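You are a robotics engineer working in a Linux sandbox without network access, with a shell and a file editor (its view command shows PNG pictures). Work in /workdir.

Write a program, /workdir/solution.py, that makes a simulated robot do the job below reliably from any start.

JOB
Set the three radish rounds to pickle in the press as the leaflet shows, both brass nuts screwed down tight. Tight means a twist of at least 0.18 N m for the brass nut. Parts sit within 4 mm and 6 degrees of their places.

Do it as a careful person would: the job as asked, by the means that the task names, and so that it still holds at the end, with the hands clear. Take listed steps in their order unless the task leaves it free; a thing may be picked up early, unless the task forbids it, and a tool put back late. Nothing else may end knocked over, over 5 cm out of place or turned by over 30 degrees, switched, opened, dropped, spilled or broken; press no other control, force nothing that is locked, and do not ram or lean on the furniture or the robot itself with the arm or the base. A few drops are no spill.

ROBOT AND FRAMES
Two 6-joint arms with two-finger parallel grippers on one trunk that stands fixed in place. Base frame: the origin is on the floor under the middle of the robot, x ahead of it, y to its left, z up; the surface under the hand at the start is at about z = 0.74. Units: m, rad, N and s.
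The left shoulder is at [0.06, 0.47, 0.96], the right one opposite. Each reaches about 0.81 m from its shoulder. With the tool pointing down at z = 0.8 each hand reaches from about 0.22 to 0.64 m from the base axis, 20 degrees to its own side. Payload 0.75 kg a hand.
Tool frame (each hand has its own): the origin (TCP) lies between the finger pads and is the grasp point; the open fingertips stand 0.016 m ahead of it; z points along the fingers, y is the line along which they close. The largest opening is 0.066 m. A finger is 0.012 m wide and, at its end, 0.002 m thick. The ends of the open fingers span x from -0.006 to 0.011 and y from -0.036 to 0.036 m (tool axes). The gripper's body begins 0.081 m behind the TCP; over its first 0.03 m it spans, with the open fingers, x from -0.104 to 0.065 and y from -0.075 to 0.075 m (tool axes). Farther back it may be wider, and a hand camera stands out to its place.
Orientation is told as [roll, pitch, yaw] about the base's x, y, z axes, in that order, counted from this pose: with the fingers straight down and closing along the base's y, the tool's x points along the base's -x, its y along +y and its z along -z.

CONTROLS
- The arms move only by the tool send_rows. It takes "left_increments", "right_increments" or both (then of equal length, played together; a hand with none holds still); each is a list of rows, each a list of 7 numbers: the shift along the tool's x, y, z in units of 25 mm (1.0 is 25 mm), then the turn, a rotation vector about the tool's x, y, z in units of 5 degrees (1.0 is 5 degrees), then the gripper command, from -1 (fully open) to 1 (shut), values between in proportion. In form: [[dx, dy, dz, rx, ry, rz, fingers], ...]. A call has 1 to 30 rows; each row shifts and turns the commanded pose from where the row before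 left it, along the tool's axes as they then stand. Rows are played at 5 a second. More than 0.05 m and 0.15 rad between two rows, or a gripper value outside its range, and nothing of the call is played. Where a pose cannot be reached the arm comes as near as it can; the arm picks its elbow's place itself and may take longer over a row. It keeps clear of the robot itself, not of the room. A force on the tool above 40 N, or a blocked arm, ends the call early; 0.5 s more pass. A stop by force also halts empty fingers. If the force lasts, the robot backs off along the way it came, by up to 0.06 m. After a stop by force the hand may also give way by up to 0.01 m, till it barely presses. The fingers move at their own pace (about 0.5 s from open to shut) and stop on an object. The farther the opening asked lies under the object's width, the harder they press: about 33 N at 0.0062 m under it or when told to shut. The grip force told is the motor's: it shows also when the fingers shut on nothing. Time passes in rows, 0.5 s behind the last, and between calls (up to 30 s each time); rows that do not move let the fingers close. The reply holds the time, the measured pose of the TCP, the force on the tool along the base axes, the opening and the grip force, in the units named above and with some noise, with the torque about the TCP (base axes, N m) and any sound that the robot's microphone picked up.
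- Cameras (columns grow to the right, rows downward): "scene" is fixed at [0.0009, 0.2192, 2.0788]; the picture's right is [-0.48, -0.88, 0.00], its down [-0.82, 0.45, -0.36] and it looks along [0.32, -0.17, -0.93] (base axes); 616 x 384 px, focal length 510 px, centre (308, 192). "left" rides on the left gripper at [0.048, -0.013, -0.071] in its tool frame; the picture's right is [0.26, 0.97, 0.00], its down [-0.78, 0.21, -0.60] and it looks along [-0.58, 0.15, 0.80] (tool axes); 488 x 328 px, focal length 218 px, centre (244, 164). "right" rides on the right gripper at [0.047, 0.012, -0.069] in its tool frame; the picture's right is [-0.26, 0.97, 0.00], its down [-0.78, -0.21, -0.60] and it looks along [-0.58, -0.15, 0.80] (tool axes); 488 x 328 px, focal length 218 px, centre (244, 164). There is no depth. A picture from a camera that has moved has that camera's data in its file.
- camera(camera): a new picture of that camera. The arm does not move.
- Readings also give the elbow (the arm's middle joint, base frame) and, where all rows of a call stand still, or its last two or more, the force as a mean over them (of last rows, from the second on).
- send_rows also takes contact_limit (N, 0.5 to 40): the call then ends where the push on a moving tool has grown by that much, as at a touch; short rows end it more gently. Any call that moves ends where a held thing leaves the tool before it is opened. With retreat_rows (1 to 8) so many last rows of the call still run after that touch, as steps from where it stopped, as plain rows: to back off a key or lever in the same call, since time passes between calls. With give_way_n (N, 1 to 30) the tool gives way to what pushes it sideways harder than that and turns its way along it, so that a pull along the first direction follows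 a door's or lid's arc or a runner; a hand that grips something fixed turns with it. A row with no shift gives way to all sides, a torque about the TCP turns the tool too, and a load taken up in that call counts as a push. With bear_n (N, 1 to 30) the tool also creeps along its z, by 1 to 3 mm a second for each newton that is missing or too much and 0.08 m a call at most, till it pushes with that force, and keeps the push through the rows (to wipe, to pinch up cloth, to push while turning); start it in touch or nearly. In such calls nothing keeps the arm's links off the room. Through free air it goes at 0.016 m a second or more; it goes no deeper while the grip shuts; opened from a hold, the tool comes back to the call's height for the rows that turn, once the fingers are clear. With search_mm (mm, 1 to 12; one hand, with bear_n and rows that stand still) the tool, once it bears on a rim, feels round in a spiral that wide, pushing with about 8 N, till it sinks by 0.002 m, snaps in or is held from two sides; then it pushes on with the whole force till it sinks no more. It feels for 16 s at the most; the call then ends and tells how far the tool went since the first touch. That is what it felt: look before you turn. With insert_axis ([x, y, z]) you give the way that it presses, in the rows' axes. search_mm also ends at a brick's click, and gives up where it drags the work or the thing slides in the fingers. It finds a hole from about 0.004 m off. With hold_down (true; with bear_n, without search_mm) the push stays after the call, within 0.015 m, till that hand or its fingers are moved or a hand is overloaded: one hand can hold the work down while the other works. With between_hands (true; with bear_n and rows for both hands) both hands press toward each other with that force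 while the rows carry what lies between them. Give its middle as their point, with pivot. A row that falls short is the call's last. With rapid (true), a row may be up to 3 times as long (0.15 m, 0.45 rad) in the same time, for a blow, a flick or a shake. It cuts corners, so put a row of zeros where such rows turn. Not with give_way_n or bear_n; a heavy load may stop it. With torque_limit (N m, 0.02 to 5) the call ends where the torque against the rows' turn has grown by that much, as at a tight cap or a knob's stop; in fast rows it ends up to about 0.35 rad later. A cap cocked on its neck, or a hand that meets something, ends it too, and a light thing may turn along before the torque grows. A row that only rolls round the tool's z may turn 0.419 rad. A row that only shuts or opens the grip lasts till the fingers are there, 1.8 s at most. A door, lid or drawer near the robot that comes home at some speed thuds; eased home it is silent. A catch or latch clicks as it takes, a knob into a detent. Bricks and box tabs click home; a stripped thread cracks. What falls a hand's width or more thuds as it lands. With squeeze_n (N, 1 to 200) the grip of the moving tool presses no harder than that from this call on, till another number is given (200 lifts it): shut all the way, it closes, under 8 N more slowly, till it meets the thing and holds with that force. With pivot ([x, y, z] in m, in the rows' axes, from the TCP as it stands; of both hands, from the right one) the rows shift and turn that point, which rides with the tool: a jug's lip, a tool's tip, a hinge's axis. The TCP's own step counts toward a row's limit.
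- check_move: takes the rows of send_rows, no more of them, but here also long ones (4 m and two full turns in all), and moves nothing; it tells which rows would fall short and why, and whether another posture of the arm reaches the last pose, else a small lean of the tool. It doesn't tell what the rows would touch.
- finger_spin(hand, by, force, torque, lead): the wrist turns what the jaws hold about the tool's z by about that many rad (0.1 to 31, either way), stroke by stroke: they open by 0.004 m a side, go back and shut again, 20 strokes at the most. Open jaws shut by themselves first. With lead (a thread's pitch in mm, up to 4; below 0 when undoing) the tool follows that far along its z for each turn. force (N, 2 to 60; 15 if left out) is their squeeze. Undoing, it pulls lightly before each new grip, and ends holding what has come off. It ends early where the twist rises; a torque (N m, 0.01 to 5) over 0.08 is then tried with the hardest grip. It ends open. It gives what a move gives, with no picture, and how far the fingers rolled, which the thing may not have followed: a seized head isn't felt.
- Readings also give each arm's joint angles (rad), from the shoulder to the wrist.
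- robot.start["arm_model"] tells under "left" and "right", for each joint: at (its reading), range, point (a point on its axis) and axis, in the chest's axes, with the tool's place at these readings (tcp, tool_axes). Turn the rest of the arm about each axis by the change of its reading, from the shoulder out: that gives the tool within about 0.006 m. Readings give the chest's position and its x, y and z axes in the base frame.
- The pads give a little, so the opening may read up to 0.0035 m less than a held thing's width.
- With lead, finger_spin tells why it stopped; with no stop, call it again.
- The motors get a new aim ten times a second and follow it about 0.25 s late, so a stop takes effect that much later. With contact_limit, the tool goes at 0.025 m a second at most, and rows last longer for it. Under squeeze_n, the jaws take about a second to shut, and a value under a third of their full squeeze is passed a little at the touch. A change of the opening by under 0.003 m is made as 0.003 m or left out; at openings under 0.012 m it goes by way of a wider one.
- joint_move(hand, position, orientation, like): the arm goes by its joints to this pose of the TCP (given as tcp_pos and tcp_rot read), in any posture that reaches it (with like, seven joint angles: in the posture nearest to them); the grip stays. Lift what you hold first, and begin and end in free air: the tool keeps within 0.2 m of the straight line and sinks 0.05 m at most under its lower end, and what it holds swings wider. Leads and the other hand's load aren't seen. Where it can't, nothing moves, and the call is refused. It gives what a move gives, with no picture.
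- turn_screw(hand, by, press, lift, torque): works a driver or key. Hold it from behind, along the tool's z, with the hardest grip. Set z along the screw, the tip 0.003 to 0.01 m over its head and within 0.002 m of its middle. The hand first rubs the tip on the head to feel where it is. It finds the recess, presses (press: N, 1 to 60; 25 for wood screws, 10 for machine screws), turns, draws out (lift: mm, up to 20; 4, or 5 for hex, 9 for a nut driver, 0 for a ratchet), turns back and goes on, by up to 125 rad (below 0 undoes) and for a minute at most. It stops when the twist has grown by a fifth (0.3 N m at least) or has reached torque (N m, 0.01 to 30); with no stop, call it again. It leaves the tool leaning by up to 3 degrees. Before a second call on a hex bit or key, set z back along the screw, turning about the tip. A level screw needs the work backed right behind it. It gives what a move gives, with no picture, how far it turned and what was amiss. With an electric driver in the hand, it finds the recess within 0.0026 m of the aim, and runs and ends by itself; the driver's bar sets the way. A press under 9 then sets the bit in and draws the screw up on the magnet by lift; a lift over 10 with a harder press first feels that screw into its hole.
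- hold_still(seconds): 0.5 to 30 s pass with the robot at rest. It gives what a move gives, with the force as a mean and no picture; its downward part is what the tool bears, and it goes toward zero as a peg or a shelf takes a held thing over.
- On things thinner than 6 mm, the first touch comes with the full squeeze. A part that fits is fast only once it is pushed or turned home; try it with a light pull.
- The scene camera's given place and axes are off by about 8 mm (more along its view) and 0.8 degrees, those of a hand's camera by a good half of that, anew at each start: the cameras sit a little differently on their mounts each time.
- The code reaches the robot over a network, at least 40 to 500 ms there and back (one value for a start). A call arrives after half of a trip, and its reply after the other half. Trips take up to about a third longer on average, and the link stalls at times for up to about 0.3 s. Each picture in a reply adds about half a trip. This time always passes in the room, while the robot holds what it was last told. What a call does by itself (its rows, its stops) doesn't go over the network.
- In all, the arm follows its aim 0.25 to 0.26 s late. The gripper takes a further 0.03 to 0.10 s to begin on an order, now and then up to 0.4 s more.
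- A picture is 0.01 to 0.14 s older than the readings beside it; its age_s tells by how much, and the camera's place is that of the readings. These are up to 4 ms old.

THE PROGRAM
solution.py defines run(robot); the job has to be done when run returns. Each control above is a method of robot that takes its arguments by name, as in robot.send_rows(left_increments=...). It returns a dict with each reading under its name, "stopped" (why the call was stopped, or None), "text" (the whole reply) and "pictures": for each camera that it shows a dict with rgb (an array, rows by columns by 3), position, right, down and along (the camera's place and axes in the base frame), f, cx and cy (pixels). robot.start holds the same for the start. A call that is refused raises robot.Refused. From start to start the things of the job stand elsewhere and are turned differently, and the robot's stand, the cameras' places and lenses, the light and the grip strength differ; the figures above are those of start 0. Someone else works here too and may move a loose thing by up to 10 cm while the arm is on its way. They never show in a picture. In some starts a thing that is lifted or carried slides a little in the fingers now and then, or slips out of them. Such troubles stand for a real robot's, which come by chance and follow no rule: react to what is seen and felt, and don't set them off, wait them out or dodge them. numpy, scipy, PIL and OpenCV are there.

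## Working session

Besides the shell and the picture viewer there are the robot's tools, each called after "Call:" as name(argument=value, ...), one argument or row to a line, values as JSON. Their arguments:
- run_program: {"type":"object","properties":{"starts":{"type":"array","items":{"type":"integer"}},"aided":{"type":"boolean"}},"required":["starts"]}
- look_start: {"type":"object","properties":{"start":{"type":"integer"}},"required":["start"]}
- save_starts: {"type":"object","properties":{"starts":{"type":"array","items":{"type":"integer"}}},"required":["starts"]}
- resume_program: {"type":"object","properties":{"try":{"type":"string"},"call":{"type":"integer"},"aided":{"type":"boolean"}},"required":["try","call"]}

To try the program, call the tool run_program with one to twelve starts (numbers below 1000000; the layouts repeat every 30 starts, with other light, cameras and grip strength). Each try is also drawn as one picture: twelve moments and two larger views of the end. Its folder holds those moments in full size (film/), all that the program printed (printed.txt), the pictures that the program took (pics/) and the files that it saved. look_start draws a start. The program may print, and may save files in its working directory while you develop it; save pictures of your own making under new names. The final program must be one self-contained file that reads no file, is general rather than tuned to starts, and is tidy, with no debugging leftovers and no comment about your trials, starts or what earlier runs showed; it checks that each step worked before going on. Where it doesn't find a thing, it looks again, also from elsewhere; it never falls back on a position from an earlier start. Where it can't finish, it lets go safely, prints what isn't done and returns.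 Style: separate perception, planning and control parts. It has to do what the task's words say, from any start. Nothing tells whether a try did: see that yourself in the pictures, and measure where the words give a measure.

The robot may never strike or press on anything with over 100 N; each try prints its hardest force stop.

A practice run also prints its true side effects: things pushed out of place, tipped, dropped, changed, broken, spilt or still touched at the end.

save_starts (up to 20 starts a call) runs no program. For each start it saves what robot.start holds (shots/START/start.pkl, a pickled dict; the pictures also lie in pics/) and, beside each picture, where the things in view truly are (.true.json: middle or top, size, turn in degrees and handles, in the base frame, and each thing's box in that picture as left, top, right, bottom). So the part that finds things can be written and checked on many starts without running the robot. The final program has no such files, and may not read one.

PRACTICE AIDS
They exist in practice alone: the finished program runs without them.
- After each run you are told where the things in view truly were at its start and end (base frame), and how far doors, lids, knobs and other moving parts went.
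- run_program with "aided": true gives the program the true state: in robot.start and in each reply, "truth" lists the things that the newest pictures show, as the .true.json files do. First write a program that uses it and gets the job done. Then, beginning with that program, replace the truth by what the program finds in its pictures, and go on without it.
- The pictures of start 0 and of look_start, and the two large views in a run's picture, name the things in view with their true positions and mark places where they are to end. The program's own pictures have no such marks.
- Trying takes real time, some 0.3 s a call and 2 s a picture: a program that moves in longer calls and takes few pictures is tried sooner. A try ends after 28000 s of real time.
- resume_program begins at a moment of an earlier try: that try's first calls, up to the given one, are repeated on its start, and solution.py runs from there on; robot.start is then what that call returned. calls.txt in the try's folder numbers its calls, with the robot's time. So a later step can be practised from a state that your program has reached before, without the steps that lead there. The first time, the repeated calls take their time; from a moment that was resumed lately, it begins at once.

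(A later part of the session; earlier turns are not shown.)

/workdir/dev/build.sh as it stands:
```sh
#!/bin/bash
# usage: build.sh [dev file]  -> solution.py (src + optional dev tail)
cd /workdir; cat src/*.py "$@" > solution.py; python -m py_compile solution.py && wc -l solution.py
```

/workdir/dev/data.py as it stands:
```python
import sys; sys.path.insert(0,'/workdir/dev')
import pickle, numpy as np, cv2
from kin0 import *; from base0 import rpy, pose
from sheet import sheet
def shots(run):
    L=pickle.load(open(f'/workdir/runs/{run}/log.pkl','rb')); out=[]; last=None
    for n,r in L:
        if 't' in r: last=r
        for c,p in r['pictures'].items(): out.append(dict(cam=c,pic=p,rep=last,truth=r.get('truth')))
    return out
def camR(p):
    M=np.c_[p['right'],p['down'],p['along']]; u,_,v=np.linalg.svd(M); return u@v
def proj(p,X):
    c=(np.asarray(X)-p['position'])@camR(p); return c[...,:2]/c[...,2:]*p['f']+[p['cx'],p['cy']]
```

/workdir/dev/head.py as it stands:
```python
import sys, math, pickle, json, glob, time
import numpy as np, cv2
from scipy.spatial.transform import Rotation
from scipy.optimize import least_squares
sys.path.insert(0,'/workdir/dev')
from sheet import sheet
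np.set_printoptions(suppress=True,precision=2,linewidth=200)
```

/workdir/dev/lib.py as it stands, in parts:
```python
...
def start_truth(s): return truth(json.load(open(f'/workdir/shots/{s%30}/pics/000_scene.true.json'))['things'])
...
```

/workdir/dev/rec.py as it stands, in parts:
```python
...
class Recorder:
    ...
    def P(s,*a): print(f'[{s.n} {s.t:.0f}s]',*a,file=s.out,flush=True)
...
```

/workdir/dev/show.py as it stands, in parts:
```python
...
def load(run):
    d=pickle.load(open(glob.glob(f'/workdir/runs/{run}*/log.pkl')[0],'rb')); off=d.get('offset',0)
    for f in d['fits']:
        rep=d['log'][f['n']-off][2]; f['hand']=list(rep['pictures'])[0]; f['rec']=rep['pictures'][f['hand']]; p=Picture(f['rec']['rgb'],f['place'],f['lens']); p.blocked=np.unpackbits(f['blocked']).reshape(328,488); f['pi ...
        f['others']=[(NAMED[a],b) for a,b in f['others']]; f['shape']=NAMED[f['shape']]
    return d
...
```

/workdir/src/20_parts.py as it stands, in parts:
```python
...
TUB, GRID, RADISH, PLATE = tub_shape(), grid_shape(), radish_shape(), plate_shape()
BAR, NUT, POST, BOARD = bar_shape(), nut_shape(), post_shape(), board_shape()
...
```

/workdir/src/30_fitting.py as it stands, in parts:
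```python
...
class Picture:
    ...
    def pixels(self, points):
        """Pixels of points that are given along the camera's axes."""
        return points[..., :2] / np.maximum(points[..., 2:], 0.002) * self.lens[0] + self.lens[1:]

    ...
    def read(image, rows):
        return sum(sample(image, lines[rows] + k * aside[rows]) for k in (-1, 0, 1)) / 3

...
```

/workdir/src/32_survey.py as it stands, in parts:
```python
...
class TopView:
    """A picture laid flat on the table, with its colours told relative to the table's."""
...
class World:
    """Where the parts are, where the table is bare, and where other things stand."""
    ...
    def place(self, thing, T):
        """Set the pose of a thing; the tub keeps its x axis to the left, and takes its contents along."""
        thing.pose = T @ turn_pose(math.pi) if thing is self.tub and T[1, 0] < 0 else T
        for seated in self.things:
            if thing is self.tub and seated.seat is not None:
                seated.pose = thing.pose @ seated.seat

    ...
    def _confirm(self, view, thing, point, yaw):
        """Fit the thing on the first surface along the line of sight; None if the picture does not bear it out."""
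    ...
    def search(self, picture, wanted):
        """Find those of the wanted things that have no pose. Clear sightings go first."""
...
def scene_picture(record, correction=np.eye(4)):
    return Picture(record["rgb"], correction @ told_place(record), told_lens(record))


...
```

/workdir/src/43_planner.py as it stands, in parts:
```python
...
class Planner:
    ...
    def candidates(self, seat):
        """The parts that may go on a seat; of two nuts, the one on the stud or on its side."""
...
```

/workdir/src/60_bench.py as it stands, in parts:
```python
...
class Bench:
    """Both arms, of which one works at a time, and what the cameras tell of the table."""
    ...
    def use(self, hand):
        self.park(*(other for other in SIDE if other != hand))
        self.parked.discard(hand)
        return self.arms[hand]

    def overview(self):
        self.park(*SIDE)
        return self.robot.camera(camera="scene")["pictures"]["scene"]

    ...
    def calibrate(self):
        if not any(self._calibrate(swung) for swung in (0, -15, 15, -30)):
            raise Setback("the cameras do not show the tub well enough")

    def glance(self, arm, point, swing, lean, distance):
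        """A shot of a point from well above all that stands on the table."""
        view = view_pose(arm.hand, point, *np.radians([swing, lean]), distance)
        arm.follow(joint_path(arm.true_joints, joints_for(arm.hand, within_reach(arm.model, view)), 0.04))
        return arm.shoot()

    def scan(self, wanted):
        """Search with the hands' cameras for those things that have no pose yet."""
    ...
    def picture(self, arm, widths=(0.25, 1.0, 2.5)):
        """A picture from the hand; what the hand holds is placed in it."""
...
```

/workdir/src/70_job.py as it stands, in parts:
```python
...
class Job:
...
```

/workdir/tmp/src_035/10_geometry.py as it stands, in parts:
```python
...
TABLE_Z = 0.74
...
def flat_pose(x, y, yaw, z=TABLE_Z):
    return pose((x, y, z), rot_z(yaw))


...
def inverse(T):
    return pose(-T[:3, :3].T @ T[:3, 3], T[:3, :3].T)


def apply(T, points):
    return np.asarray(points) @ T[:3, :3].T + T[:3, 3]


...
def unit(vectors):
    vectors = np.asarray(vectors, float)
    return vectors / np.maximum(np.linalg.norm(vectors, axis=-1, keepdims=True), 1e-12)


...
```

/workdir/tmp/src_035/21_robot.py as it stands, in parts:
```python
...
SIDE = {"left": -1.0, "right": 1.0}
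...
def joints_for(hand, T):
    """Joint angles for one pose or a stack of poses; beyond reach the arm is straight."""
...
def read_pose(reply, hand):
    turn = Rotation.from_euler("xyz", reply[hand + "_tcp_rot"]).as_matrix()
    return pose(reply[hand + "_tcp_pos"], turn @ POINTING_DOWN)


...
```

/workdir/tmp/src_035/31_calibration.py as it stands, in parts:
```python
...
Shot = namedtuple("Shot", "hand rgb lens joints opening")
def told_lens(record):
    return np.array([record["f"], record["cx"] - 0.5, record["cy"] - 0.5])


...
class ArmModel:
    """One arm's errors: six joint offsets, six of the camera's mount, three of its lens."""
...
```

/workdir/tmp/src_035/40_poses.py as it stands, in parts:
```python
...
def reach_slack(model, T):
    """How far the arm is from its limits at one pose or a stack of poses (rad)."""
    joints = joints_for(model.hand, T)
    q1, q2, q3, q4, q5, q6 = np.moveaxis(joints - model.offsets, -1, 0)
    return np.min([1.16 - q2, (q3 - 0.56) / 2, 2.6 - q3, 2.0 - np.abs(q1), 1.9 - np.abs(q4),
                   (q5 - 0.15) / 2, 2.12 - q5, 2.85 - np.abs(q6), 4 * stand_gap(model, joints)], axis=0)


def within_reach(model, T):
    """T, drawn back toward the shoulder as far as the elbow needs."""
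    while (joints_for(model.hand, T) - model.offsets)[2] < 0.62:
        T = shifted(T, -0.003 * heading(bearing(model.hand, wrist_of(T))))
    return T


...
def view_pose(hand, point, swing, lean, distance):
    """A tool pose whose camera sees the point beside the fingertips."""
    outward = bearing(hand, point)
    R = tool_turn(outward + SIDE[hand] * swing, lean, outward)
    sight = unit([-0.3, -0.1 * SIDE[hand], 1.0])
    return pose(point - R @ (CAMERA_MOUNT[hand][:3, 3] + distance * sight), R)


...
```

View /workdir/tmp/a.png

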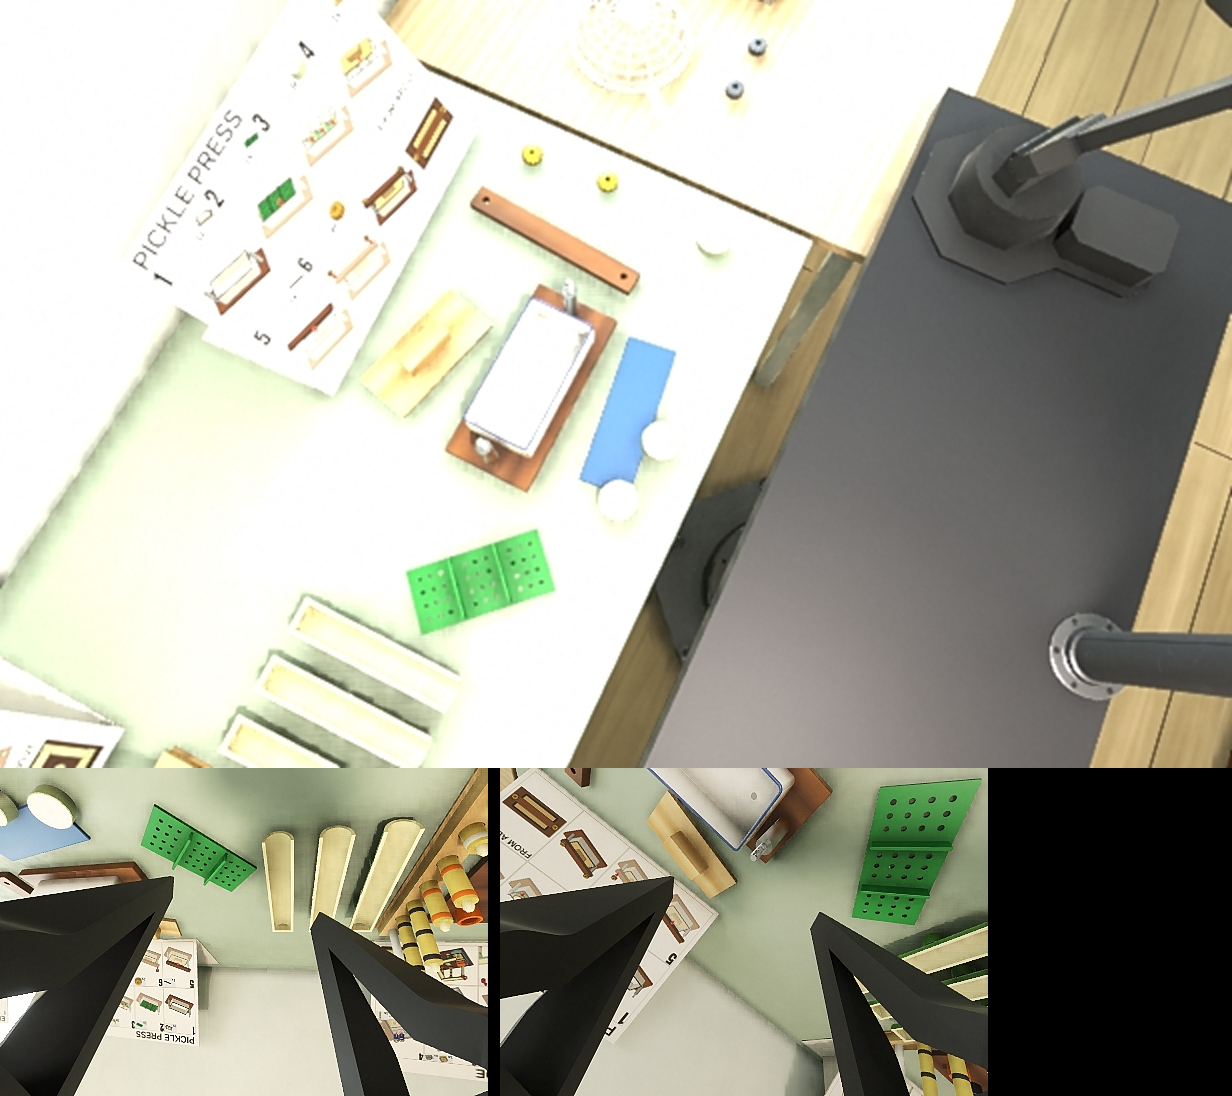

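Call:
save_starts(
  starts=[30,31,32,33,34,35,36,37,38,39,40,41,42,43,44,45,46,47,48,49],
)

```text
shots/30: start.pkl, pics/000_scene.true.json, pics/000_right.true.json, pics/000_left.true.json
shots/31: start.pkl, pics/000_scene.true.json, pics/000_right.true.json, pics/000_left.true.json
shots/32: start.pkl, pics/000_scene.true.json, pics/000_right.true.json, pics/000_left.true.json
shots/33: start.pkl, pics/000_scene.true.json, pics/000_right.true.json, pics/000_left.true.json
shots/34: start.pkl, pics/000_scene.true.json, pics/000_right.true.json, pics/000_left.true.json
shots/35: start.pkl, pics/000_scene.true.json, pics/000_right.true.json, pics/000_left.true.json
shots/36: start.pkl, pics/000_scene.true.json, pics/000_right.true.json, pics/000_left.true.json
shots/37: start.pkl, pics/000_scene.true.json, pics/000_right.true.json, pics/000_left.true.json
shots/38: start.pkl, pics/000_scene.true.json, pics/000_right.true.json, pics/000_left.true.json
shots/39: start.pkl, pics/000_scene.true.json, pics/000_right.true.json, pics/000_left.true.json
shots/40: start.pkl, pics/000_scene.true.json, pics/000_right.true.json, pics/000_left.true.json
shots/41: start.pkl, pics/000_scene.true.json, pics/000_right.true.json, pics/000_left.true.json
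shots/42: start.pkl, pics/000_scene.true.json, pics/000_right.true.json, pics/000_left.true.json
shots/43: start.pkl, pics/000_scene.true.json, pics/000_right.true.json, pics/000_left.true.json
shots/44: start.pkl, pics/000_scene.true.json, pics/000_right.true.json, pics/000_left.true.json
shots/45: start.pkl, pics/000_scene.true.json, pics/000_right.true.json, pics/000_left.true.json
shots/46: start.pkl, pics/000_scene.true.json, pics/000_right.true.json, pics/000_left.true.json
shots/47: start.pkl, pics/000_scene.true.json, pics/000_right.true.json, pics/000_left.true.json
shots/48: start.pkl, pics/000_scene.true.json, pics/000_right.true.json, pics/000_left.true.json
shots/49: start.pkl, pics/000_scene.true.json, pics/000_right.true.json, pics/000_left.true.json
```

Call:
save_starts(
  starts=[50,51,52,53,54,55,56,57,58,59,60,61,62,63,64,65,66,67,68,69],
)

```text
shots/50: start.pkl, pics/000_scene.true.json, pics/000_right.true.json, pics/000_left.true.json
shots/51: start.pkl, pics/000_scene.true.json, pics/000_right.true.json, pics/000_left.true.json
shots/52: start.pkl, pics/000_scene.true.json, pics/000_right.true.json, pics/000_left.true.json
shots/53: start.pkl, pics/000_scene.true.json, pics/000_right.true.json, pics/000_left.true.json
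shots/54: start.pkl, pics/000_scene.true.json, pics/000_right.true.json, pics/000_left.true.json
shots/55: start.pkl, pics/000_scene.true.json, pics/000_right.true.json, pics/000_left.true.json
shots/56: start.pkl, pics/000_scene.true.json, pics/000_right.true.json, pics/000_left.true.json
shots/57: start.pkl, pics/000_scene.true.json, pics/000_right.true.json, pics/000_left.true.json
shots/58: start.pkl, pics/000_scene.true.json, pics/000_right.true.json, pics/000_left.true.json
shots/59: start.pkl, pics/000_scene.true.json, pics/000_right.true.json, pics/000_left.true.json
shots/60: start.pkl, pics/000_scene.true.json, pics/000_right.true.json, pics/000_left.true.json
shots/61: start.pkl, pics/000_scene.true.json, pics/000_right.true.json, pics/000_left.true.json
shots/62: start.pkl, pics/000_scene.true.json, pics/000_right.true.json, pics/000_left.true.json
shots/63: start.pkl, pics/000_scene.true.json, pics/000_right.true.json, pics/000_left.true.json
shots/64: start.pkl, pics/000_scene.true.json, pics/000_right.true.json, pics/000_left.true.json
shots/65: start.pkl, pics/000_scene.true.json, pics/000_right.true.json, pics/000_left.true.json
shots/66: start.pkl, pics/000_scene.true.json, pics/000_right.true.json, pics/000_left.true.json
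shots/67: start.pkl, pics/000_scene.true.json, pics/000_right.true.json, pics/000_left.true.json
shots/68: start.pkl, pics/000_scene.true.json, pics/000_right.true.json, pics/000_left.true.json
shots/69: start.pkl, pics/000_scene.true.json, pics/000_right.true.json, pics/000_left.true.json
```

```bash
cd /workdir; cat > tmp/t.py <<'E'
exec(open('/workdir/dev/lib.py').read())
rows=[]
for s in range(70):
    d=pickle.load(open(f'shots/{s}/start.pkl','rb'))['pictures']
    rows.append((s,*[((d[c]['rgb']>=250).any(2).mean(),(d[c]['rgb']>=250).all(2).mean(),np.percentile(d[c]['rgb'][...,1],75)) for c in ('scene','left','right')]))
for k,c in enumerate(('scene','left','right')):
    r=sorted(rows,key=lambda r:-r[k+1][0]); print(c,[(x[0],round(x[k+1][0],2),round(x[k+1][1],2)) for x in r[:12]]); r=sorted(rows,key=lambda r:r[k+1][2]); print('  dark',[(x[0],int(x[k+1][2])) for x in r[:6]])
E
python tmp/t.py | sed 's/np.float64//g'
```

```text
scene [(29, (0.49), (0.37)), (65, (0.2), (0.01)), (69, (0.17), (0.08)), (63, (0.16), (0.01)), (50, (0.14), (0.04)), (66, (0.12), (0.01)), (8, (0.11), (0.03)), (4, (0.11), (0.03)), (36, (0.1), (0.01)), (10, (0.1), (0.02)), (53, (0.1), (0.05)), (39, (0.09), (0.01))]
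  dark [(31, 175), (17, 176), (5, 177), (59, 178), (24, 181), (38, 181)]
left [(0, (0.52), (0.25)), (40, (0.27), (0.11)), (20, (0.24), (0.12)), (9, (0.19), (0.09)), (61, (0.18), (0.07)), (19, (0.16), (0.09)), (13, (0.16), (0.09)), (49, (0.14), (0.0)), (10, (0.13), (0.08)), (1, (0.13), (0.05)), (17, (0.13), (0.03)), (8, (0.12), (0.07))]
  dark [(30, 170), (67, 170), (26, 178), (43, 180), (60, 185), (56, 188)]
right [(6, (0.28), (0.08)), (3, (0.26), (0.03)), (11, (0.19), (0.01)), (10, (0.18), (0.03)), (31, (0.16), (0.0)), (55, (0.14), (0.04)), (64, (0.13), (0.0)), (28, (0.13), (0.05)), (4, (0.12), (0.01)), (41, (0.11), (0.06)), (53, (0.11), (0.07)), (21, (0.11), (0.02))]
  dark [(32, 169), (26, 174), (35, 178), (51, 179), (54, 179), (59, 179)]
```

```bash
cd /workdir && cat > dev/v1.py <<'E'
exec(open('/workdir/dev/lib.py').read())
d=pickle.load(open('runs/041_start29/log.pkl','rb'))
rep=d['log'][27][2]; hand='left'; m=ArmModel(hand); rec=rep['pictures'][hand]
pic=m.picture(Shot(hand,rec['rgb'],told_lens(rec),joints_for(hand,read_pose(rep,hand)),0.066))
X,Y=np.meshgrid(np.arange(.27,.69,.02),np.arange(-.03,.44,.02),indexing='ij'); pts=np.dstack([X,Y,np.full(X.shape,.76)]).reshape(-1,3)
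free=cv2.distanceTransform((pic.blocked==0).astype(np.uint8),cv2.DIST_L2,3)
tub=flat_pose(.485,0,math.pi/2)
def cover(ahead,aside,swing,lean,dist):
    T=within_reach(m,view_pose(hand,np.array([ahead,aside,TABLE_Z]),*np.radians([swing,lean]),dist))
    if reach_slack(m,T)<.05 or T[2,3]<.96: return None
    pic.place=T@m.mount; loc=apply(inverse(pic.place),pts); px=pic.pixels(loc); size=218*.03/np.linalg.norm(loc,axis=1)
    ok=(loc[:,2]>0)&(px>0).all(1)&(px<[487,327]).all(1); u=px.clip(0,[487,327]).astype(int)
    ray=unit(pic.place[:3,3]-pts)
    return ok&(free[u[:,1],u[:,0]]>size*1.1)&(size>13)&(ray[:,2]>.72)
C={v:cover(*v) for v in itertools.product((.3,.4,.5,.6),(0,.1,.2,.3),(-90,-60,-30,0,30,60,90,120),(0,15,25,40),(.36,.42))}
C={k:v for k,v in C.items() if v is not None}; print(len(C))
old=[cover(a,b,s,25,.36) for a,b,s in Bench.SCAN_VIEWS]; print('old',[c is not None and c.mean().round(2) for c in old],np.any([c for c in old if c is not None],0).mean())
for only in ((15,.36),(25,.36),(25,.42),(15,.42),None):
    n=np.zeros(len(pts)); out=[]
    for k in range(6):
        w=np.where(n==0,1,np.where(n==1,.2,.02)); v=max((v for v in C if only is None or v[3:]==only),key=lambda v:w@C[v]); n+=C[v]; out.append((v,round((n>0).mean(),2),round((n>1).mean(),2)))
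    print(*out,sep='\n'); print()
E
python dev/v1.py | sed 's/np.float64//g'
```

```text
Traceback (most recent call last):
  File "/workdir/dev/v1.py", line 4, in <module>
    pic=m.picture(Shot(hand,rec['rgb'],told_lens(rec),joints_for(hand,read_pose(rep,hand)),0.066))
                                                                      ~~~~~~~~~^^^^^^^^^^
  File "/workdir/src/21_robot.py", line 74, in read_pose
    turn = Rotation.from_euler("xyz", reply[hand + "_tcp_rot"]).as_matrix()
                                      ~~~~~^^^^^^^^^^^^^^^^^^^
KeyError: 'left_tcp_rot'
```

```bash
cd /workdir && sed -i "s/joints_for(hand,read_pose(rep,hand))/np.array([0,.5,1.5,0,1.5,0.])/" dev/v1.py; python dev/v1.py | sed 's/np.float64//g'
```

```text
682
old [(0.12), (0.26), (0.19), (0.12)] 0.4642857142857143
((0.5, 0.1, -90, 15, 0.36), (0.43), (0.0))
((0.5, 0.3, -90, 15, 0.36), (0.66), (0.1))
((0.5, 0.1, 120, 15, 0.36), (0.78), (0.36))
((0.5, 0.3, 90, 15, 0.36), (0.88), (0.46))
((0.6, 0.2, -60, 15, 0.36), (0.92), (0.56))
((0.4, 0.1, 120, 15, 0.36), (0.96), (0.71))

((0.5, 0.1, -90, 25, 0.36), (0.37), (0.0))
((0.5, 0.3, -90, 25, 0.36), (0.6), (0.07))
((0.4, 0, -90, 25, 0.36), (0.74), (0.18))
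((0.6, 0.1, -90, 25, 0.36), (0.84), (0.32))
((0.3, 0.3, -90, 25, 0.36), (0.91), (0.41))
((0.6, 0.3, -90, 25, 0.36), (0.97), (0.53))

((0.5, 0.1, -90, 25, 0.42), (0.5), (0.0))
((0.6, 0.3, -90, 25, 0.42), (0.74), (0.12))
((0.5, 0.1, 120, 25, 0.42), (0.86), (0.42))
((0.4, 0.3, -90, 25, 0.42), (0.93), (0.56))
((0.6, 0.1, -90, 25, 0.42), (0.97), (0.68))
((0.3, 0.1, 120, 25, 0.42), (0.98), (0.79))

((0.5, 0.2, -60, 15, 0.42), (0.51), (0.0))
((0.5, 0.1, 120, 15, 0.42), (0.78), (0.21))
((0.5, 0.2, -90, 15, 0.42), (0.91), (0.44))
((0.6, 0.3, -60, 15, 0.42), (0.98), (0.56))
((0.4, 0.1, 120, 15, 0.42), (0.99), (0.8))
((0.6, 0.2, -90, 15, 0.42), (1.0), (0.89))

((0.5, 0.2, 30, 0, 0.42), (0.52), (0.0))
((0.4, 0.3, -30, 0, 0.42), (0.81), (0.18))
((0.4, 0.1, 90, 0, 0.42), (0.93), (0.44))
((0.5, 0.2, -30, 0, 0.42), (0.97), (0.67))
((0.3, 0.1, -30, 0, 0.42), (1.0), (0.8))
((0.6, 0.2, -90, 15, 0.42), (1.0), (0.89))
```

```bash
cd /workdir && cat > dev/v2.py <<'E'

def run(robot):
    robot=Recorder(robot); job=Job(robot); b=job.bench; shots=[]
    try:
        b.calibrate(); scene=b.overview(); truth=robot.truth
        for hand in SIDE:
            arm=b.use(hand)
            for v in ((.5,.2,30,0),(.4,.3,-30,0),(.4,.1,90,0),(.5,.2,-30,0),(.3,.1,-30,0),(.6,.2,-90,15),(.5,.1,120,15),(.6,.3,-60,15)):
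                s=b.glance(arm,np.array([v[0],-v[1]*SIDE[hand],TABLE_Z]),v[2],v[3],.42); shots.append((v,tuple(s),robot.truth))
        pickle.dump(dict(shots=shots,scene=scene,truth=truth,tub=b.world.tub.pose,correction=b.correction,errors={h:m.errors for h,m in b.models.items()}),open('scan.pkl','wb'))
    except Exception: robot.P(traceback.format_exc()[-900:])
E
dev/build.sh dev/rec.py dev/v2.py
```

```text
2578 solution.py
```

Call:
run_program(
  starts=[29,69,40,6,17],
  aided=true,
)

```text
start 29: the program ran to its end; ended at 145 s after 58 calls; force stops 0; side effects: none; picture: runs/044_start29/film.png
truly, at the start (base frame, m): radish round middle [0.328, 0.064, 0.755], turned 49.0 degrees; radish round middle [0.367, -0.306, 0.751], turned 39.0 degrees; radish round middle [0.314, -0.023, 0.755], turned 60.0 degrees; press tub middle [0.49, -0.02, 0.799], turned -90.0 degrees; drain grid middle [0.434, 0.224, 0.751], turned -136.0 degrees; pressing plate middle [0.634, 0.002, 0.76], turned -104.0 degrees; cross bar middle [0.559, -0.211, 0.748], turned -5.0 degrees; brass nut middle [0.534, -0.321, 0.749], turned 13.0 degrees; brass nut middle [0.645, -0.311, 0.749], turned -161.0 degrees; small cutting board middle [0.365, -0.041, 0.743], turned -82.0 degrees; noodle chute middle [0.497, 0.348, 0.764], turned 180.0 degrees; thumb nut middle [0.437, -0.53, 0.75], turned -90.0 degrees; noodle chute middle [0.497, 0.418, 0.764], turned 180.0 degrees; fan guard middle [0.607, -0.545, 0.774], turned -90.0 degrees
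truly, at the end (base frame, m): radish round middle [0.328, 0.064, 0.755], turned 49.0 degrees; radish round middle [0.367, -0.306, 0.751], turned 39.0 degrees; radish round middle [0.314, -0.023, 0.755], turned 60.0 degrees; press tub middle [0.49, -0.02, 0.799], turned -90.0 degrees; drain grid middle [0.434, 0.224, 0.751], turned -136.0 degrees; pressing plate middle [0.634, 0.002, 0.76], turned -104.0 degrees; cross bar middle [0.559, -0.211, 0.748], turned -5.0 degrees; brass nut middle [0.534, -0.321, 0.749], turned 13.0 degrees; brass nut middle [0.645, -0.311, 0.749], turned -161.0 degrees; short post middle [0.367, 0.562, 0.771], turned -90.0 degrees; short post middle [0.412, 0.562, 0.771], turned -90.0 degrees; medium post middle [0.457, 0.562, 0.791], turned -90.0 degrees; post rack middle [0.502, 0.562, 0.751], turned -90.0 degrees; noodle chute middle [0.497, 0.488, 0.764], turned 180.0 degrees; small cutting board middle [0.365, -0.041, 0.743], turned -82.0 degrees; tall post middle [0.592, 0.562, 0.811], turned -90.0 degrees

start 69: the program ran to its end; ended at 146 s after 57 calls; force stops 0; side effects: none; picture: runs/044_start69/film.png
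truly, at the start (base frame, m): radish round middle [0.605, 0.203, 0.751], turned -29.0 degrees; radish round middle [0.306, 0.236, 0.751], turned 148.0 degrees; radish round middle [0.44, -0.188, 0.751], turned -16.0 degrees; press tub middle [0.486, 0.091, 0.799], turned -92.0 degrees; drain grid middle [0.474, 0.314, 0.751], turned 10.0 degrees; pressing plate middle [0.62, 0.057, 0.76], turned -94.0 degrees; cross bar middle [0.503, -0.077, 0.748], turned 180.0 degrees; brass nut middle [0.542, -0.235, 0.749], turned -117.0 degrees; brass nut middle [0.313, -0.115, 0.749], turned -118.0 degrees; small cutting board middle [0.372, 0.07, 0.743], turned -90.0 degrees; noodle chute middle [0.497, 0.448, 0.764], turned 180.0 degrees; noodle chute middle [0.497, 0.518, 0.764], turned 180.0 degrees; thumb nut middle [0.437, -0.43, 0.75], turned -90.0 degrees
truly, at the end (base frame, m): radish round middle [0.605, 0.203, 0.751], turned -29.0 degrees; radish round middle [0.306, 0.236, 0.751], turned 148.0 degrees; radish round middle [0.44, -0.188, 0.751], turned -16.0 degrees; press tub middle [0.486, 0.091, 0.799], turned -92.0 degrees; drain grid middle [0.474, 0.314, 0.751], turned 10.0 degrees; pressing plate middle [0.62, 0.057, 0.76], turned -94.0 degrees; cross bar middle [0.503, -0.077, 0.748], turned 180.0 degrees; brass nut middle [0.542, -0.235, 0.749], turned -117.0 degrees; brass nut middle [0.313, -0.115, 0.749], turned -118.0 degrees; short post middle [0.367, 0.662, 0.771], turned -90.0 degrees; short post middle [0.412, 0.662, 0.771], turned -90.0 degrees; medium post middle [0.457, 0.662, 0.791], turned -90.0 degrees; thumb nut middle [0.437, -0.43, 0.75], turned -90.0 degrees; medium post middle [0.502, 0.662, 0.791], turned -90.0 degrees; fan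 guard middle [0.607, -0.445, 0.774], turned -90.0 degrees; noodle chute middle [0.497, 0.588, 0.764], turned 180.0 degrees

start 40: the program ran to its end; ended at 134 s after 57 calls; force stops 0; side effects: none; picture: runs/044_start40/film.png
truly, at the start (base frame, m): radish round middle [0.346, 0.09, 0.754], turned -86.0 degrees; radish round middle [0.318, -0.011, 0.754], turned 176.0 degrees; radish round middle [0.391, -0.199, 0.751], turned -50.0 degrees; press tub middle [0.497, -0.08, 0.799], turned -90.0 degrees; drain grid middle [0.589, 0.128, 0.751], turned 175.0 degrees; pressing plate middle [0.623, -0.1, 0.76], turned -90.0 degrees; cross bar middle [0.445, -0.286, 0.748], turned -3.0 degrees; brass nut middle [0.514, -0.354, 0.749], turned 52.0 degrees; brass nut middle [0.613, -0.333, 0.749], turned -97.0 degrees; small cutting board middle [0.365, -0.027, 0.743], turned -103.0 degrees; thumb nut middle [0.437, -0.58, 0.75], turned -90.0 degrees; fan guard middle [0.607, -0.595, 0.774], turned -90.0 degrees; thumb nut middle [0.437, -0.66, 0.75], turned -90.0 degrees
truly, at the end (base frame, m): radish round middle [0.346, 0.09, 0.754], turned -86.0 degrees; radish round middle [0.318, -0.011, 0.754], turned 176.0 degrees; radish round middle [0.391, -0.199, 0.751], turned -50.0 degrees; press tub middle [0.497, -0.08, 0.799], turned -90.0 degrees; drain grid middle [0.589, 0.128, 0.751], turned 175.0 degrees; pressing plate middle [0.623, -0.1, 0.76], turned -90.0 degrees; cross bar middle [0.445, -0.286, 0.748], turned -3.0 degrees; brass nut middle [0.514, -0.354, 0.749], turned 52.0 degrees; brass nut middle [0.613, -0.333, 0.749], turned -97.0 degrees; short post middle [0.367, 0.512, 0.771], turned -90.0 degrees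; short post middle [0.412, 0.512, 0.771], turned -90.0 degrees; medium post middle [0.457, 0.512, 0.791], turned -90.0 degrees; medium post middle [0.502, 0.512, 0.791], turned -90.0 degrees; tall post middle [0.547, 0.512, 0.811], turned -90.0 degrees; post rack middle [0.502, 0.512, 0.751], turned -90.0 degrees; noodle chute middle [0.497, 0.438, 0.764], turned 180.0 degrees

start 6: the program ran to its end; ended at 144 s after 58 calls; force stops 0; side effects: none; picture: runs/044_start6/film.png
truly, at the start (base frame, m): radish round middle [0.428, 0.238, 0.751], turned -173.0 degrees; radish round middle [0.336, -0.194, 0.751], turned 62.0 degrees; radish round middle [0.345, 0.122, 0.751], turned 58.0 degrees; press tub middle [0.497, -0.03, 0.799], turned -90.0 degrees; drain grid middle [0.54, 0.212, 0.751], turned 101.0 degrees; pressing plate middle [0.632, -0.065, 0.76], turned -73.0 degrees; cross bar middle [0.542, -0.2, 0.748], turned -5.0 degrees; brass nut middle [0.52, -0.277, 0.749], turned 45.0 degrees; brass nut middle [0.588, -0.322, 0.749], turned -42.0 degrees; small cutting board middle [0.372, -0.03, 0.743], turned -90.0 degrees; noodle chute middle [0.497, 0.348, 0.764], turned 180.0 degrees; noodle chute middle [0.497, 0.418, 0.764], turned 180.0 degrees
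truly, at the end (base frame, m): radish round middle [0.428, 0.238, 0.751], turned -173.0 degrees; radish round middle [0.336, -0.194, 0.751], turned 62.0 degrees; radish round middle [0.345, 0.122, 0.751], turned 58.0 degrees; press tub middle [0.497, -0.03, 0.799], turned -90.0 degrees; drain grid middle [0.54, 0.212, 0.751], turned 101.0 degrees; pressing plate middle [0.632, -0.065, 0.76], turned -73.0 degrees; cross bar middle [0.542, -0.2, 0.748], turned -5.0 degrees; brass nut middle [0.52, -0.277, 0.749], turned 45.0 degrees; brass nut middle [0.588, -0.322, 0.749], turned -42.0 degrees; short post middle [0.367, 0.562, 0.771], turned -90.0 degrees; short post middle [0.412, 0.562, 0.771], turned -90.0 degrees; medium post middle [0.457, 0.562, 0.791], turned -90.0 degrees; medium post middle [0.502, 0.562, 0.791], turned -90.0 degrees; tall post middle [0.547, 0.562, 0.811], turned -90.0 degrees; post rack middle [0.502, 0.562, 0.751], turned -90.0 degrees; noodle chute middle [0.497, 0.488, 0.764], turned 180.0 degrees

start 17: the program ran to its end; ended at 149 s after 57 calls; force stops 0; side effects: none; picture: runs/044_start17/film.png
truly, at the start (base frame, m): radish round middle [0.341, -0.007, 0.755], turned 126.0 degrees; radish round middle [0.354, 0.186, 0.751], turned -79.0 degrees; radish round middle [0.387, -0.135, 0.757], turned 146.0 degrees; press tub middle [0.511, -0.055, 0.799], turned -92.0 degrees; drain grid middle [0.479, 0.19, 0.751], turned 115.0 degrees; pressing plate middle [0.625, -0.03, 0.76], turned -90.0 degrees; cross bar middle [0.497, -0.22, 0.748], turned 0.0 degrees; brass nut middle [0.604, -0.3, 0.749], turned 44.0 degrees; brass nut middle [0.512, -0.266, 0.749], turned -4.0 degrees; small cutting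 board middle [0.38, -0.035, 0.743], turned -102.0 degrees; noodle chute middle [0.497, 0.348, 0.764], turned 180.0 degrees; thumb nut middle [0.437, -0.53, 0.75], turned -90.0 degrees; noodle chute middle [0.497, 0.418, 0.764], turned 180.0 degrees
truly, at the end (base frame, m): radish round middle [0.341, -0.007, 0.755], turned 126.0 degrees; radish round middle [0.354, 0.186, 0.751], turned -79.0 degrees; radish round middle [0.387, -0.135, 0.757], turned 146.0 degrees; press tub middle [0.511, -0.055, 0.799], turned -92.0 degrees; drain grid middle [0.479, 0.19, 0.751], turned 115.0 degrees; pressing plate middle [0.625, -0.03, 0.76], turned -90.0 degrees; cross bar middle [0.497, -0.22, 0.748], turned 0.0 degrees; brass nut middle [0.604, -0.3, 0.749], turned 44.0 degrees; brass nut middle [0.512, -0.266, 0.749], turned -4.0 degrees; short post middle [0.367, 0.562, 0.771], turned -90.0 degrees; short post middle [0.412, 0.562, 0.771], turned -90.0 degrees; medium post middle [0.457, 0.562, 0.791], turned -90.0 degrees; medium post middle [0.502, 0.562, 0.791], turned -90.0 degrees; tall post middle [0.547, 0.562, 0.811], turned -90.0 degrees; post rack middle [0.502, 0.562, 0.751], turned -90.0 degrees; noodle chute middle [0.497, 0.488, 0.764], turned 180.0 degrees
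```

```bash
cd /workdir; cat > dev/v3.py <<'E'
exec(open('/workdir/dev/lib.py').read())
import collections
for f in sorted(glob.glob('runs/044*/scan.pkl')):
    d=pickle.load(open(f,'rb')); s=int(f.split('start')[1].split('/')[0]); tr=start_truth(s); M={h:ArmModel(h) for h in SIDE}
    for h in SIDE: M[h].errors=d['errors'][h]
    W=World(); W.tub.pose=d['tub']; sp=scene_picture(d['scene'],d['correction']); W.search(sp,W.things)
    print(s,'scene',[(t.shape.name[:2],None if t.pose is None else round(min(np.linalg.norm((T-t.pose)[:2,3]) for sh,T in tr if sh is t.shape)*1e3)) for t in W.things[1:]])
    keep=[t.pose for t in W.things]; real=collections.defaultdict(list); false=collections.defaultdict(list)
    for j,(v,shot,_) in enumerate(d['shots']):
        shot=Shot(*shot); p=M[shot.hand].picture(shot); view=TopView(p)
        for shape in (RADISH,NUT,GRID,PLATE,BAR,TUB):
            for t,k in zip(W.things,keep): t.pose=None if t.kind is shape else k
            th=[t for t in W.things if t.kind is shape]
            for c in view.candidates(shape,len(th)+2):
                x=W._confirm(view,th[0],*c)
                if x:
                    e,i=min((np.linalg.norm((T-x.pose)[:2,3]),i) for i,(sh,T) in enumerate(tr) if sh is shape)
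                    (real[shape.name[:2],i] if e<.025 else false[shape.name[:2]]).append((j,f'{x.support:.2f}/{x.count:.0f}')+((round(e*1e3),) if e>.012 and e<.025 else ()))
    for i,(sh,T) in enumerate(tr):
        if sh is not BOARD: print('  ',sh.name[:2],(T[:2,3]*100).round().astype(int),*[':'.join(map(str,r)) for r in real[sh.name[:2],i]])
    for k,v in false.items(): print('   false',k,len(v),*[':'.join(map(str,r)) for r in sorted(v,key=lambda r:r[1])[::-1][:4]])
E
python dev/v3.py
```

```text
17 scene [('cu', 4), ('gr', 4), ('pl', 3), ('ba', 3), ('ra', 5), ('ra', 4), ('ra', 5), ('nu', 3), ('nu', 4)]
   ra [34 -1] 2:1.05/74 4:0.85/60 6:1.02/73 10:1.01/72 12:0.90/64 14:1.01/71
   ra [35 19] 0:1.01/71 1:1.01/72 2:1.01/71 4:1.01/72 5:1.01/71 6:1.01/71 10:1.00/71 14:0.97/61
   ra [ 39 -14] 2:1.05/35 4:1.03/73 8:1.01/70 9:1.03/73 10:1.00/71 11:1.07/30 12:1.01/72 13:0.99/50 14:1.01/72
   tu [51 -6] 0:0.94/216 2:0.98/147 4:0.77/179 6:0.99/201 8:0.93/222 10:1.01/176 11:0.98/214 12:0.64/151 14:0.97/255
   gr [48 19] 0:1.00/268 1:1.00/213 2:1.00/133 3:1.00/276 4:1.00/101 5:0.99/232 6:0.99/226 8:0.95/88:13 12:0.98/114
   pl [62 -3] 0:0.91/149 2:1.00/249 4:0.98/101 6:0.99/228 8:0.88/121 10:1.00/222 11:0.98/52 12:0.94/94 14:0.99/222
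   ba [ 50 -22] 0:0.99/111 4:1.01/142 6:0.63/60:22 6:1.01/82 8:1.01/256 8:1.01/256 8:1.01/256 9:1.02/221 9:1.02/221 9:1.02/221 11:1.02/229 11:1.01/227 13:0.98/256 13:0.98/256 13:0.98/256 14:1.00/99 15:1.02/100 15:0.79/84
   nu [ 60 -30] 0:0.71/44 2:0.96/23 4:0.84/52 6:0.90/56 8:1.00/62 9:0.79/49 11:1.00/62 13:1.00/62 15:1.00/62
   nu [ 51 -27] 0:0.90/35 6:0.91/20 8:0.97/60 9:0.95/59 11:0.94/58 13:0.90/56 14:0.94/58 15:0.89/55
   false ra 33 8:0.73/33 6:0.62/12 3:0.60/43 1:0.60/39
   false gr 15 1:0.88/121 5:0.79/139 2:0.75/60 0:0.71/138
   false pl 21 11:0.96/52 0:0.86/116 13:0.84/44 1:0.79/92
   false ba 22 14:1.00/99 14:0.93/99 4:0.91/89 11:0.88/170
   false nu 14 1:0.97/15 14:0.72/26 5:0.68/42 1:0.64/19
   false tu 1 13:0.53/81
29 scene [('cu', 6), ('gr', 5), ('pl', 8), ('ba', 9), ('ra', 5), ('ra', None), ('ra', None), ('nu', 12), ('nu', 10)]
   ra [33  6] 0:0.79/56 2:0.92/65 4:1.00/71 6:0.86/61 10:1.01/72 14:1.00/71
   ra [ 37 -31] 2:0.97/34 9:1.01/71 11:1.02/73 12:0.96/68 13:1.01/72 14:1.05/45 15:1.00/48
   ra [31 -2] 0:0.94/33 2:1.01/72 4:0.95/48 6:0.99/70 8:0.93/36 10:1.03/73 12:0.82/58 14:1.03/73
   tu [49 -2] 0:1.00/136 1:0.99/138 2:0.93/207 3:1.00/224 4:0.93/218 6:0.98/233 8:1.00/160 9:0.98/126 10:0.91/212 11:0.97/214 12:0.89/212 14:0.99/251
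   gr [43 22] 0:0.99/239 1:0.99/252 2:1.00/128 3:1.00/233 4:1.00/119 5:0.92/260 6:1.00/203
   pl [63  0] 0:0.90/145 2:0.97/237 4:1.00/113 6:0.83/197 8:0.97/159:14 10:0.97/245 12:0.97/105:13 14:0.91/215
   ba [ 56 -21] 0:0.98/130 0:0.89/109 0:0.98/130 2:1.01/119 2:1.01/119 4:1.00/134 6:1.01/150 6:0.89/123 6:1.01/150 8:1.01/198 9:1.02/203 9:1.02/203 11:1.02/221 11:1.02/221 11:1.02/221 12:1.02/126 12:1.02/126 13:1.01/256 13:1.01/256 13:1.01/256 14:1.01/115 15:1.01/143 15:0.89/116 15:1.01/143
   nu [ 53 -32] 0:0.54/30:16 6:0.79/49 8:0.93/58 9:0.94/58 11:0.97/60 13:0.94/58 15:0.86/54
   nu [ 64 -31] 0:0.48/30 4:0.85/53 8:0.90/56 9:0.87/54:13 11:0.94/58:13 13:0.95/59:12 15:0.96/60
   false ra 32 13:0.95/68 6:0.92/65 8:0.88/27 15:0.81/57
   false gr 15 10:0.81/52 3:0.80/132 6:0.71/95 5:0.71/172
   false pl 24 0:0.86/124 5:0.86/100 1:0.82/90 8:0.75/66
   false nu 18 1:0.85/14 5:0.81/50 8:0.78/38 4:0.70/38
   false ba 19 1:0.90/95 8:0.89/165 9:0.86/134 5:0.86/125
   false tu 1 1:0.53/61
40 scene [('cu', 6), ('gr', 7), ('pl', 10), ('ba', 7), ('ra', 5), ('ra', 7), ('ra', 4), ('nu', 9), ('nu', 9)]
   ra [35  9] 0:0.90/64 1:0.77/40 2:1.03/73 4:0.94/67 6:1.02/72 10:0.98/70 14:1.03/73
   ra [32 -1] 2:1.01/72 4:0.87/62 6:1.01/72 8:1.01/72 10:1.01/72 12:0.91/64 14:1.01/72
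   ra [ 39 -20] 2:0.91/35 8:0.94/67 9:1.02/73 10:0.98/70 11:1.06/76 12:0.97/69 13:1.01/72
   tu [50 -8] 0:0.85/149 2:0.97/139 4:0.55/120 6:0.97/190 8:0.98/197 9:1.01/195 10:0.98/214 11:0.98/243 12:0.81/173 13:1.00/133 14:1.01/282
   gr [59 13] 0:1.00/167 1:1.00/68 2:1.00/140 3:1.00/185 4:1.00/163 5:1.00/254 6:1.00/201 7:1.00/101 8:0.99/156 10:0.98/151 11:0.99/192 12:0.95/159 14:1.00/176
   pl [ 62 -10] 0:0.98/160:14 2:0.99/192 4:0.97/91 6:1.00/170 8:0.99/162 10:0.67/117 11:0.99/94 12:1.00/96 13:1.00/188 14:1.00/191 15:0.98/92
   ba [ 44 -29] 8:1.01/145 8:0.88/118 8:1.01/145 9:1.02/221 9:1.02/221 9:1.02/221 11:1.01/213 11:0.90/183 12:1.01/139 12:0.84/121 13:1.02/246 13:1.02/246 13:1.02/246 14:1.01/136 14:0.92/126:21 15:1.00/192 15:1.00/192
   nu [ 51 -35] 0:0.67/36 8:0.86/54 9:0.87/54 11:0.95/59 12:0.83/51 13:0.84/43 15:0.93/58
   nu [ 61 -33] 0:0.52/32:13 4:0.58/36 6:0.84/52 8:0.94/58 9:0.76/47 11:0.87/54 13:0.94/58 15:0.92/57
   false ra 30 0:1.00/19 0:0.75/30 9:0.72/14 8:0.70/49
   false gr 21 11:0.87/89 8:0.85/85 6:0.83/116 10:0.82/84
   false pl 25 15:0.84/54 1:0.81/91 0:0.79/105 7:0.76/107
   false nu 18 14:0.83/52 14:0.81/50 5:0.80/50 5:0.74/46
   false ba 20 14:0.94/132 11:0.87/152 15:0.85/135 12:0.83/112
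   false tu 1 8:0.47/55
6 scene [('cu', 5), ('gr', 5), ('pl', 2), ('ba', 5), ('ra', 5), ('ra', 5), ('ra', 4), ('nu', 3), ('nu', 3)]
   ra [43 24] 0:1.06/75 1:0.96/68 3:0.97/69 4:1.02/40 5:0.96/68 6:0.92/49
   ra [ 34 -19] 2:1.01/72 6:1.03/67 8:0.95/68 9:0.98/70 10:0.98/70 12:1.01/72 13:1.02/72
   ra [34 12] 0:1.00/71 1:1.01/50 2:0.99/70 4:1.01/72 5:0.96/34 6:0.99/70 10:1.01/72 14:1.01/72
   tu [50 -3] 0:0.89/189 1:1.00/105 2:0.84/183 4:0.63/147 6:0.92/216 8:0.77/125 9:0.81/141 10:0.86/221 11:0.99/240 12:0.57/135 14:0.96/250
   gr [54 21] 0:1.00/260 1:0.99/144 3:0.99/237 5:1.00/252 6:1.00/171 7:0.99/169 8:1.00/78 12:0.97/76 14:1.00/106
   pl [63 -6] 0:0.95/156 2:0.93/230 4:0.97/104 6:0.96/209 8:0.94/175 10:0.66/156 11:0.54/50:14 12:0.96/101 13:0.96/120 14:1.00/176
   ba [ 54 -20] 0:1.01/118:14 0:0.86/92:23 0:1.00/117 2:1.02/99 2:1.02/98 4:0.99/171 6:1.01/116 6:1.00/116 8:0.97/233 8:0.98/234 8:0.98/234 9:1.02/195 9:1.02/194 9:0.88/169 10:0.65/60:23 11:1.02/219 11:1.02/219 11:1.02/219 12:1.02/170 12:0.88/146:12 13:0.89/229 13:0.90/229 13:0.90/230 14:1.01/133 14:1.01/133 14:1.01/133 15:1.01/122 15:1.01/123 15:1.01/122
   nu [ 52 -28] 4:0.81/43 6:0.76/34 8:0.97/60 9:1.00/62 11:0.98/61 13:0.90/56 14:0.88/47 15:0.94/58
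   nu [ 59 -32] 4:0.76/47 6:0.79/49 8:0.95/59 9:0.79/49 11:0.95/59 13:0.98/61 15:1.00/62
   false ra 19 8:0.79/24 6:0.73/18 3:0.66/47 3:0.60/43
   false nu 17 1:1.00/15 14:0.86/40 5:0.66/41 7:0.66/13
   false gr 19 8:0.84/49 1:0.81/85 5:0.78/173 6:0.72/67
   false pl 26 1:0.82/98 0:0.79/102 14:0.71/90 5:0.69/69
   false ba 17 4:0.92/84 12:0.82/122 5:0.75/101 5:0.75/101
69 scene [('cu', 2), ('gr', 2), ('pl', 4), ('ba', 2), ('ra', 2), ('ra', 2), ('ra', 2), ('nu', 2), ('nu', 3)]
   ra [60 20] 0:1.01/72 1:1.02/73 3:1.00/71 4:1.00/37 5:0.93/66 7:0.96/68 8:0.99/70 10:1.01/72 11:0.97/60 12:0.99/62 14:0.92/65
   ra [31 24] 1:1.06/60 2:1.04/74 4:1.04/74 5:0.97/69 10:0.98/70 14:0.95/67
   ra [ 44 -19] 8:0.98/70 9:1.00/63 10:1.06/76 11:0.99/70 12:0.92/44 13:0.98/70 14:0.90/64
   tu [49  9] 0:0.98/196 2:0.94/232 3:1.00/240 4:0.82/166 5:1.00/132 6:0.96/269 9:0.92/122 10:0.86/144 11:0.94/163 12:0.61/108 14:0.92/164
   gr [47 32] 0:1.00/187 1:1.00/180 3:0.99/258 4:0.96/97 5:1.00/176 6:1.00/174 7:1.00/258
   pl [62  6] 0:0.99/163 2:0.59/161 3:0.80/64 4:0.96/103 5:1.00/109 6:1.00/218 8:0.99/163 10:0.99/187 11:0.82/60 12:0.99/113 14:0.99/174
   ba [50 -8] 0:0.99/108 0:0.98/108 2:1.01/176 2:1.01/175 3:0.93/133:17 4:0.96/176 6:1.01/186 6:1.01/185 6:1.01/186 8:1.01/191 8:1.01/191 8:1.01/191 9:1.01/142 10:1.02/264 10:1.02/264 10:1.02/264 11:1.01/168 12:1.01/214 12:1.01/213 12:1.01/214 13:0.72/67:14 13:1.02/87 14:1.02/248 14:1.02/248 14:1.02/248
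   nu [ 54 -23] 0:0.47/29:15 4:0.91/14 6:0.78/48 6:0.79/49 8:0.82/51 9:0.72/45 11:0.83/52 13:0.92/57 14:0.85/53 15:0.86/54
   nu [ 31 -12] 2:0.82/51 6:0.90/56 9:1.00/14 12:0.87/54 14:0.86/53
   false ra 32 0:0.95/67 0:0.93/16 12:0.83/18 13:0.74/53
   false gr 14 0:0.77/106 5:0.71/82 3:0.67/169 6:0.67/151
   false pl 18 4:0.74/66 4:0.74/59 1:0.72/77 6:0.69/127
   false ba 14 3:0.99/132 11:0.96/142 11:0.93/130 4:0.78/116
   false nu 3 1:0.63/32 1:0.50/31 1:0.46/29
   false tu 2 8:0.51/92 9:0.46/77
```

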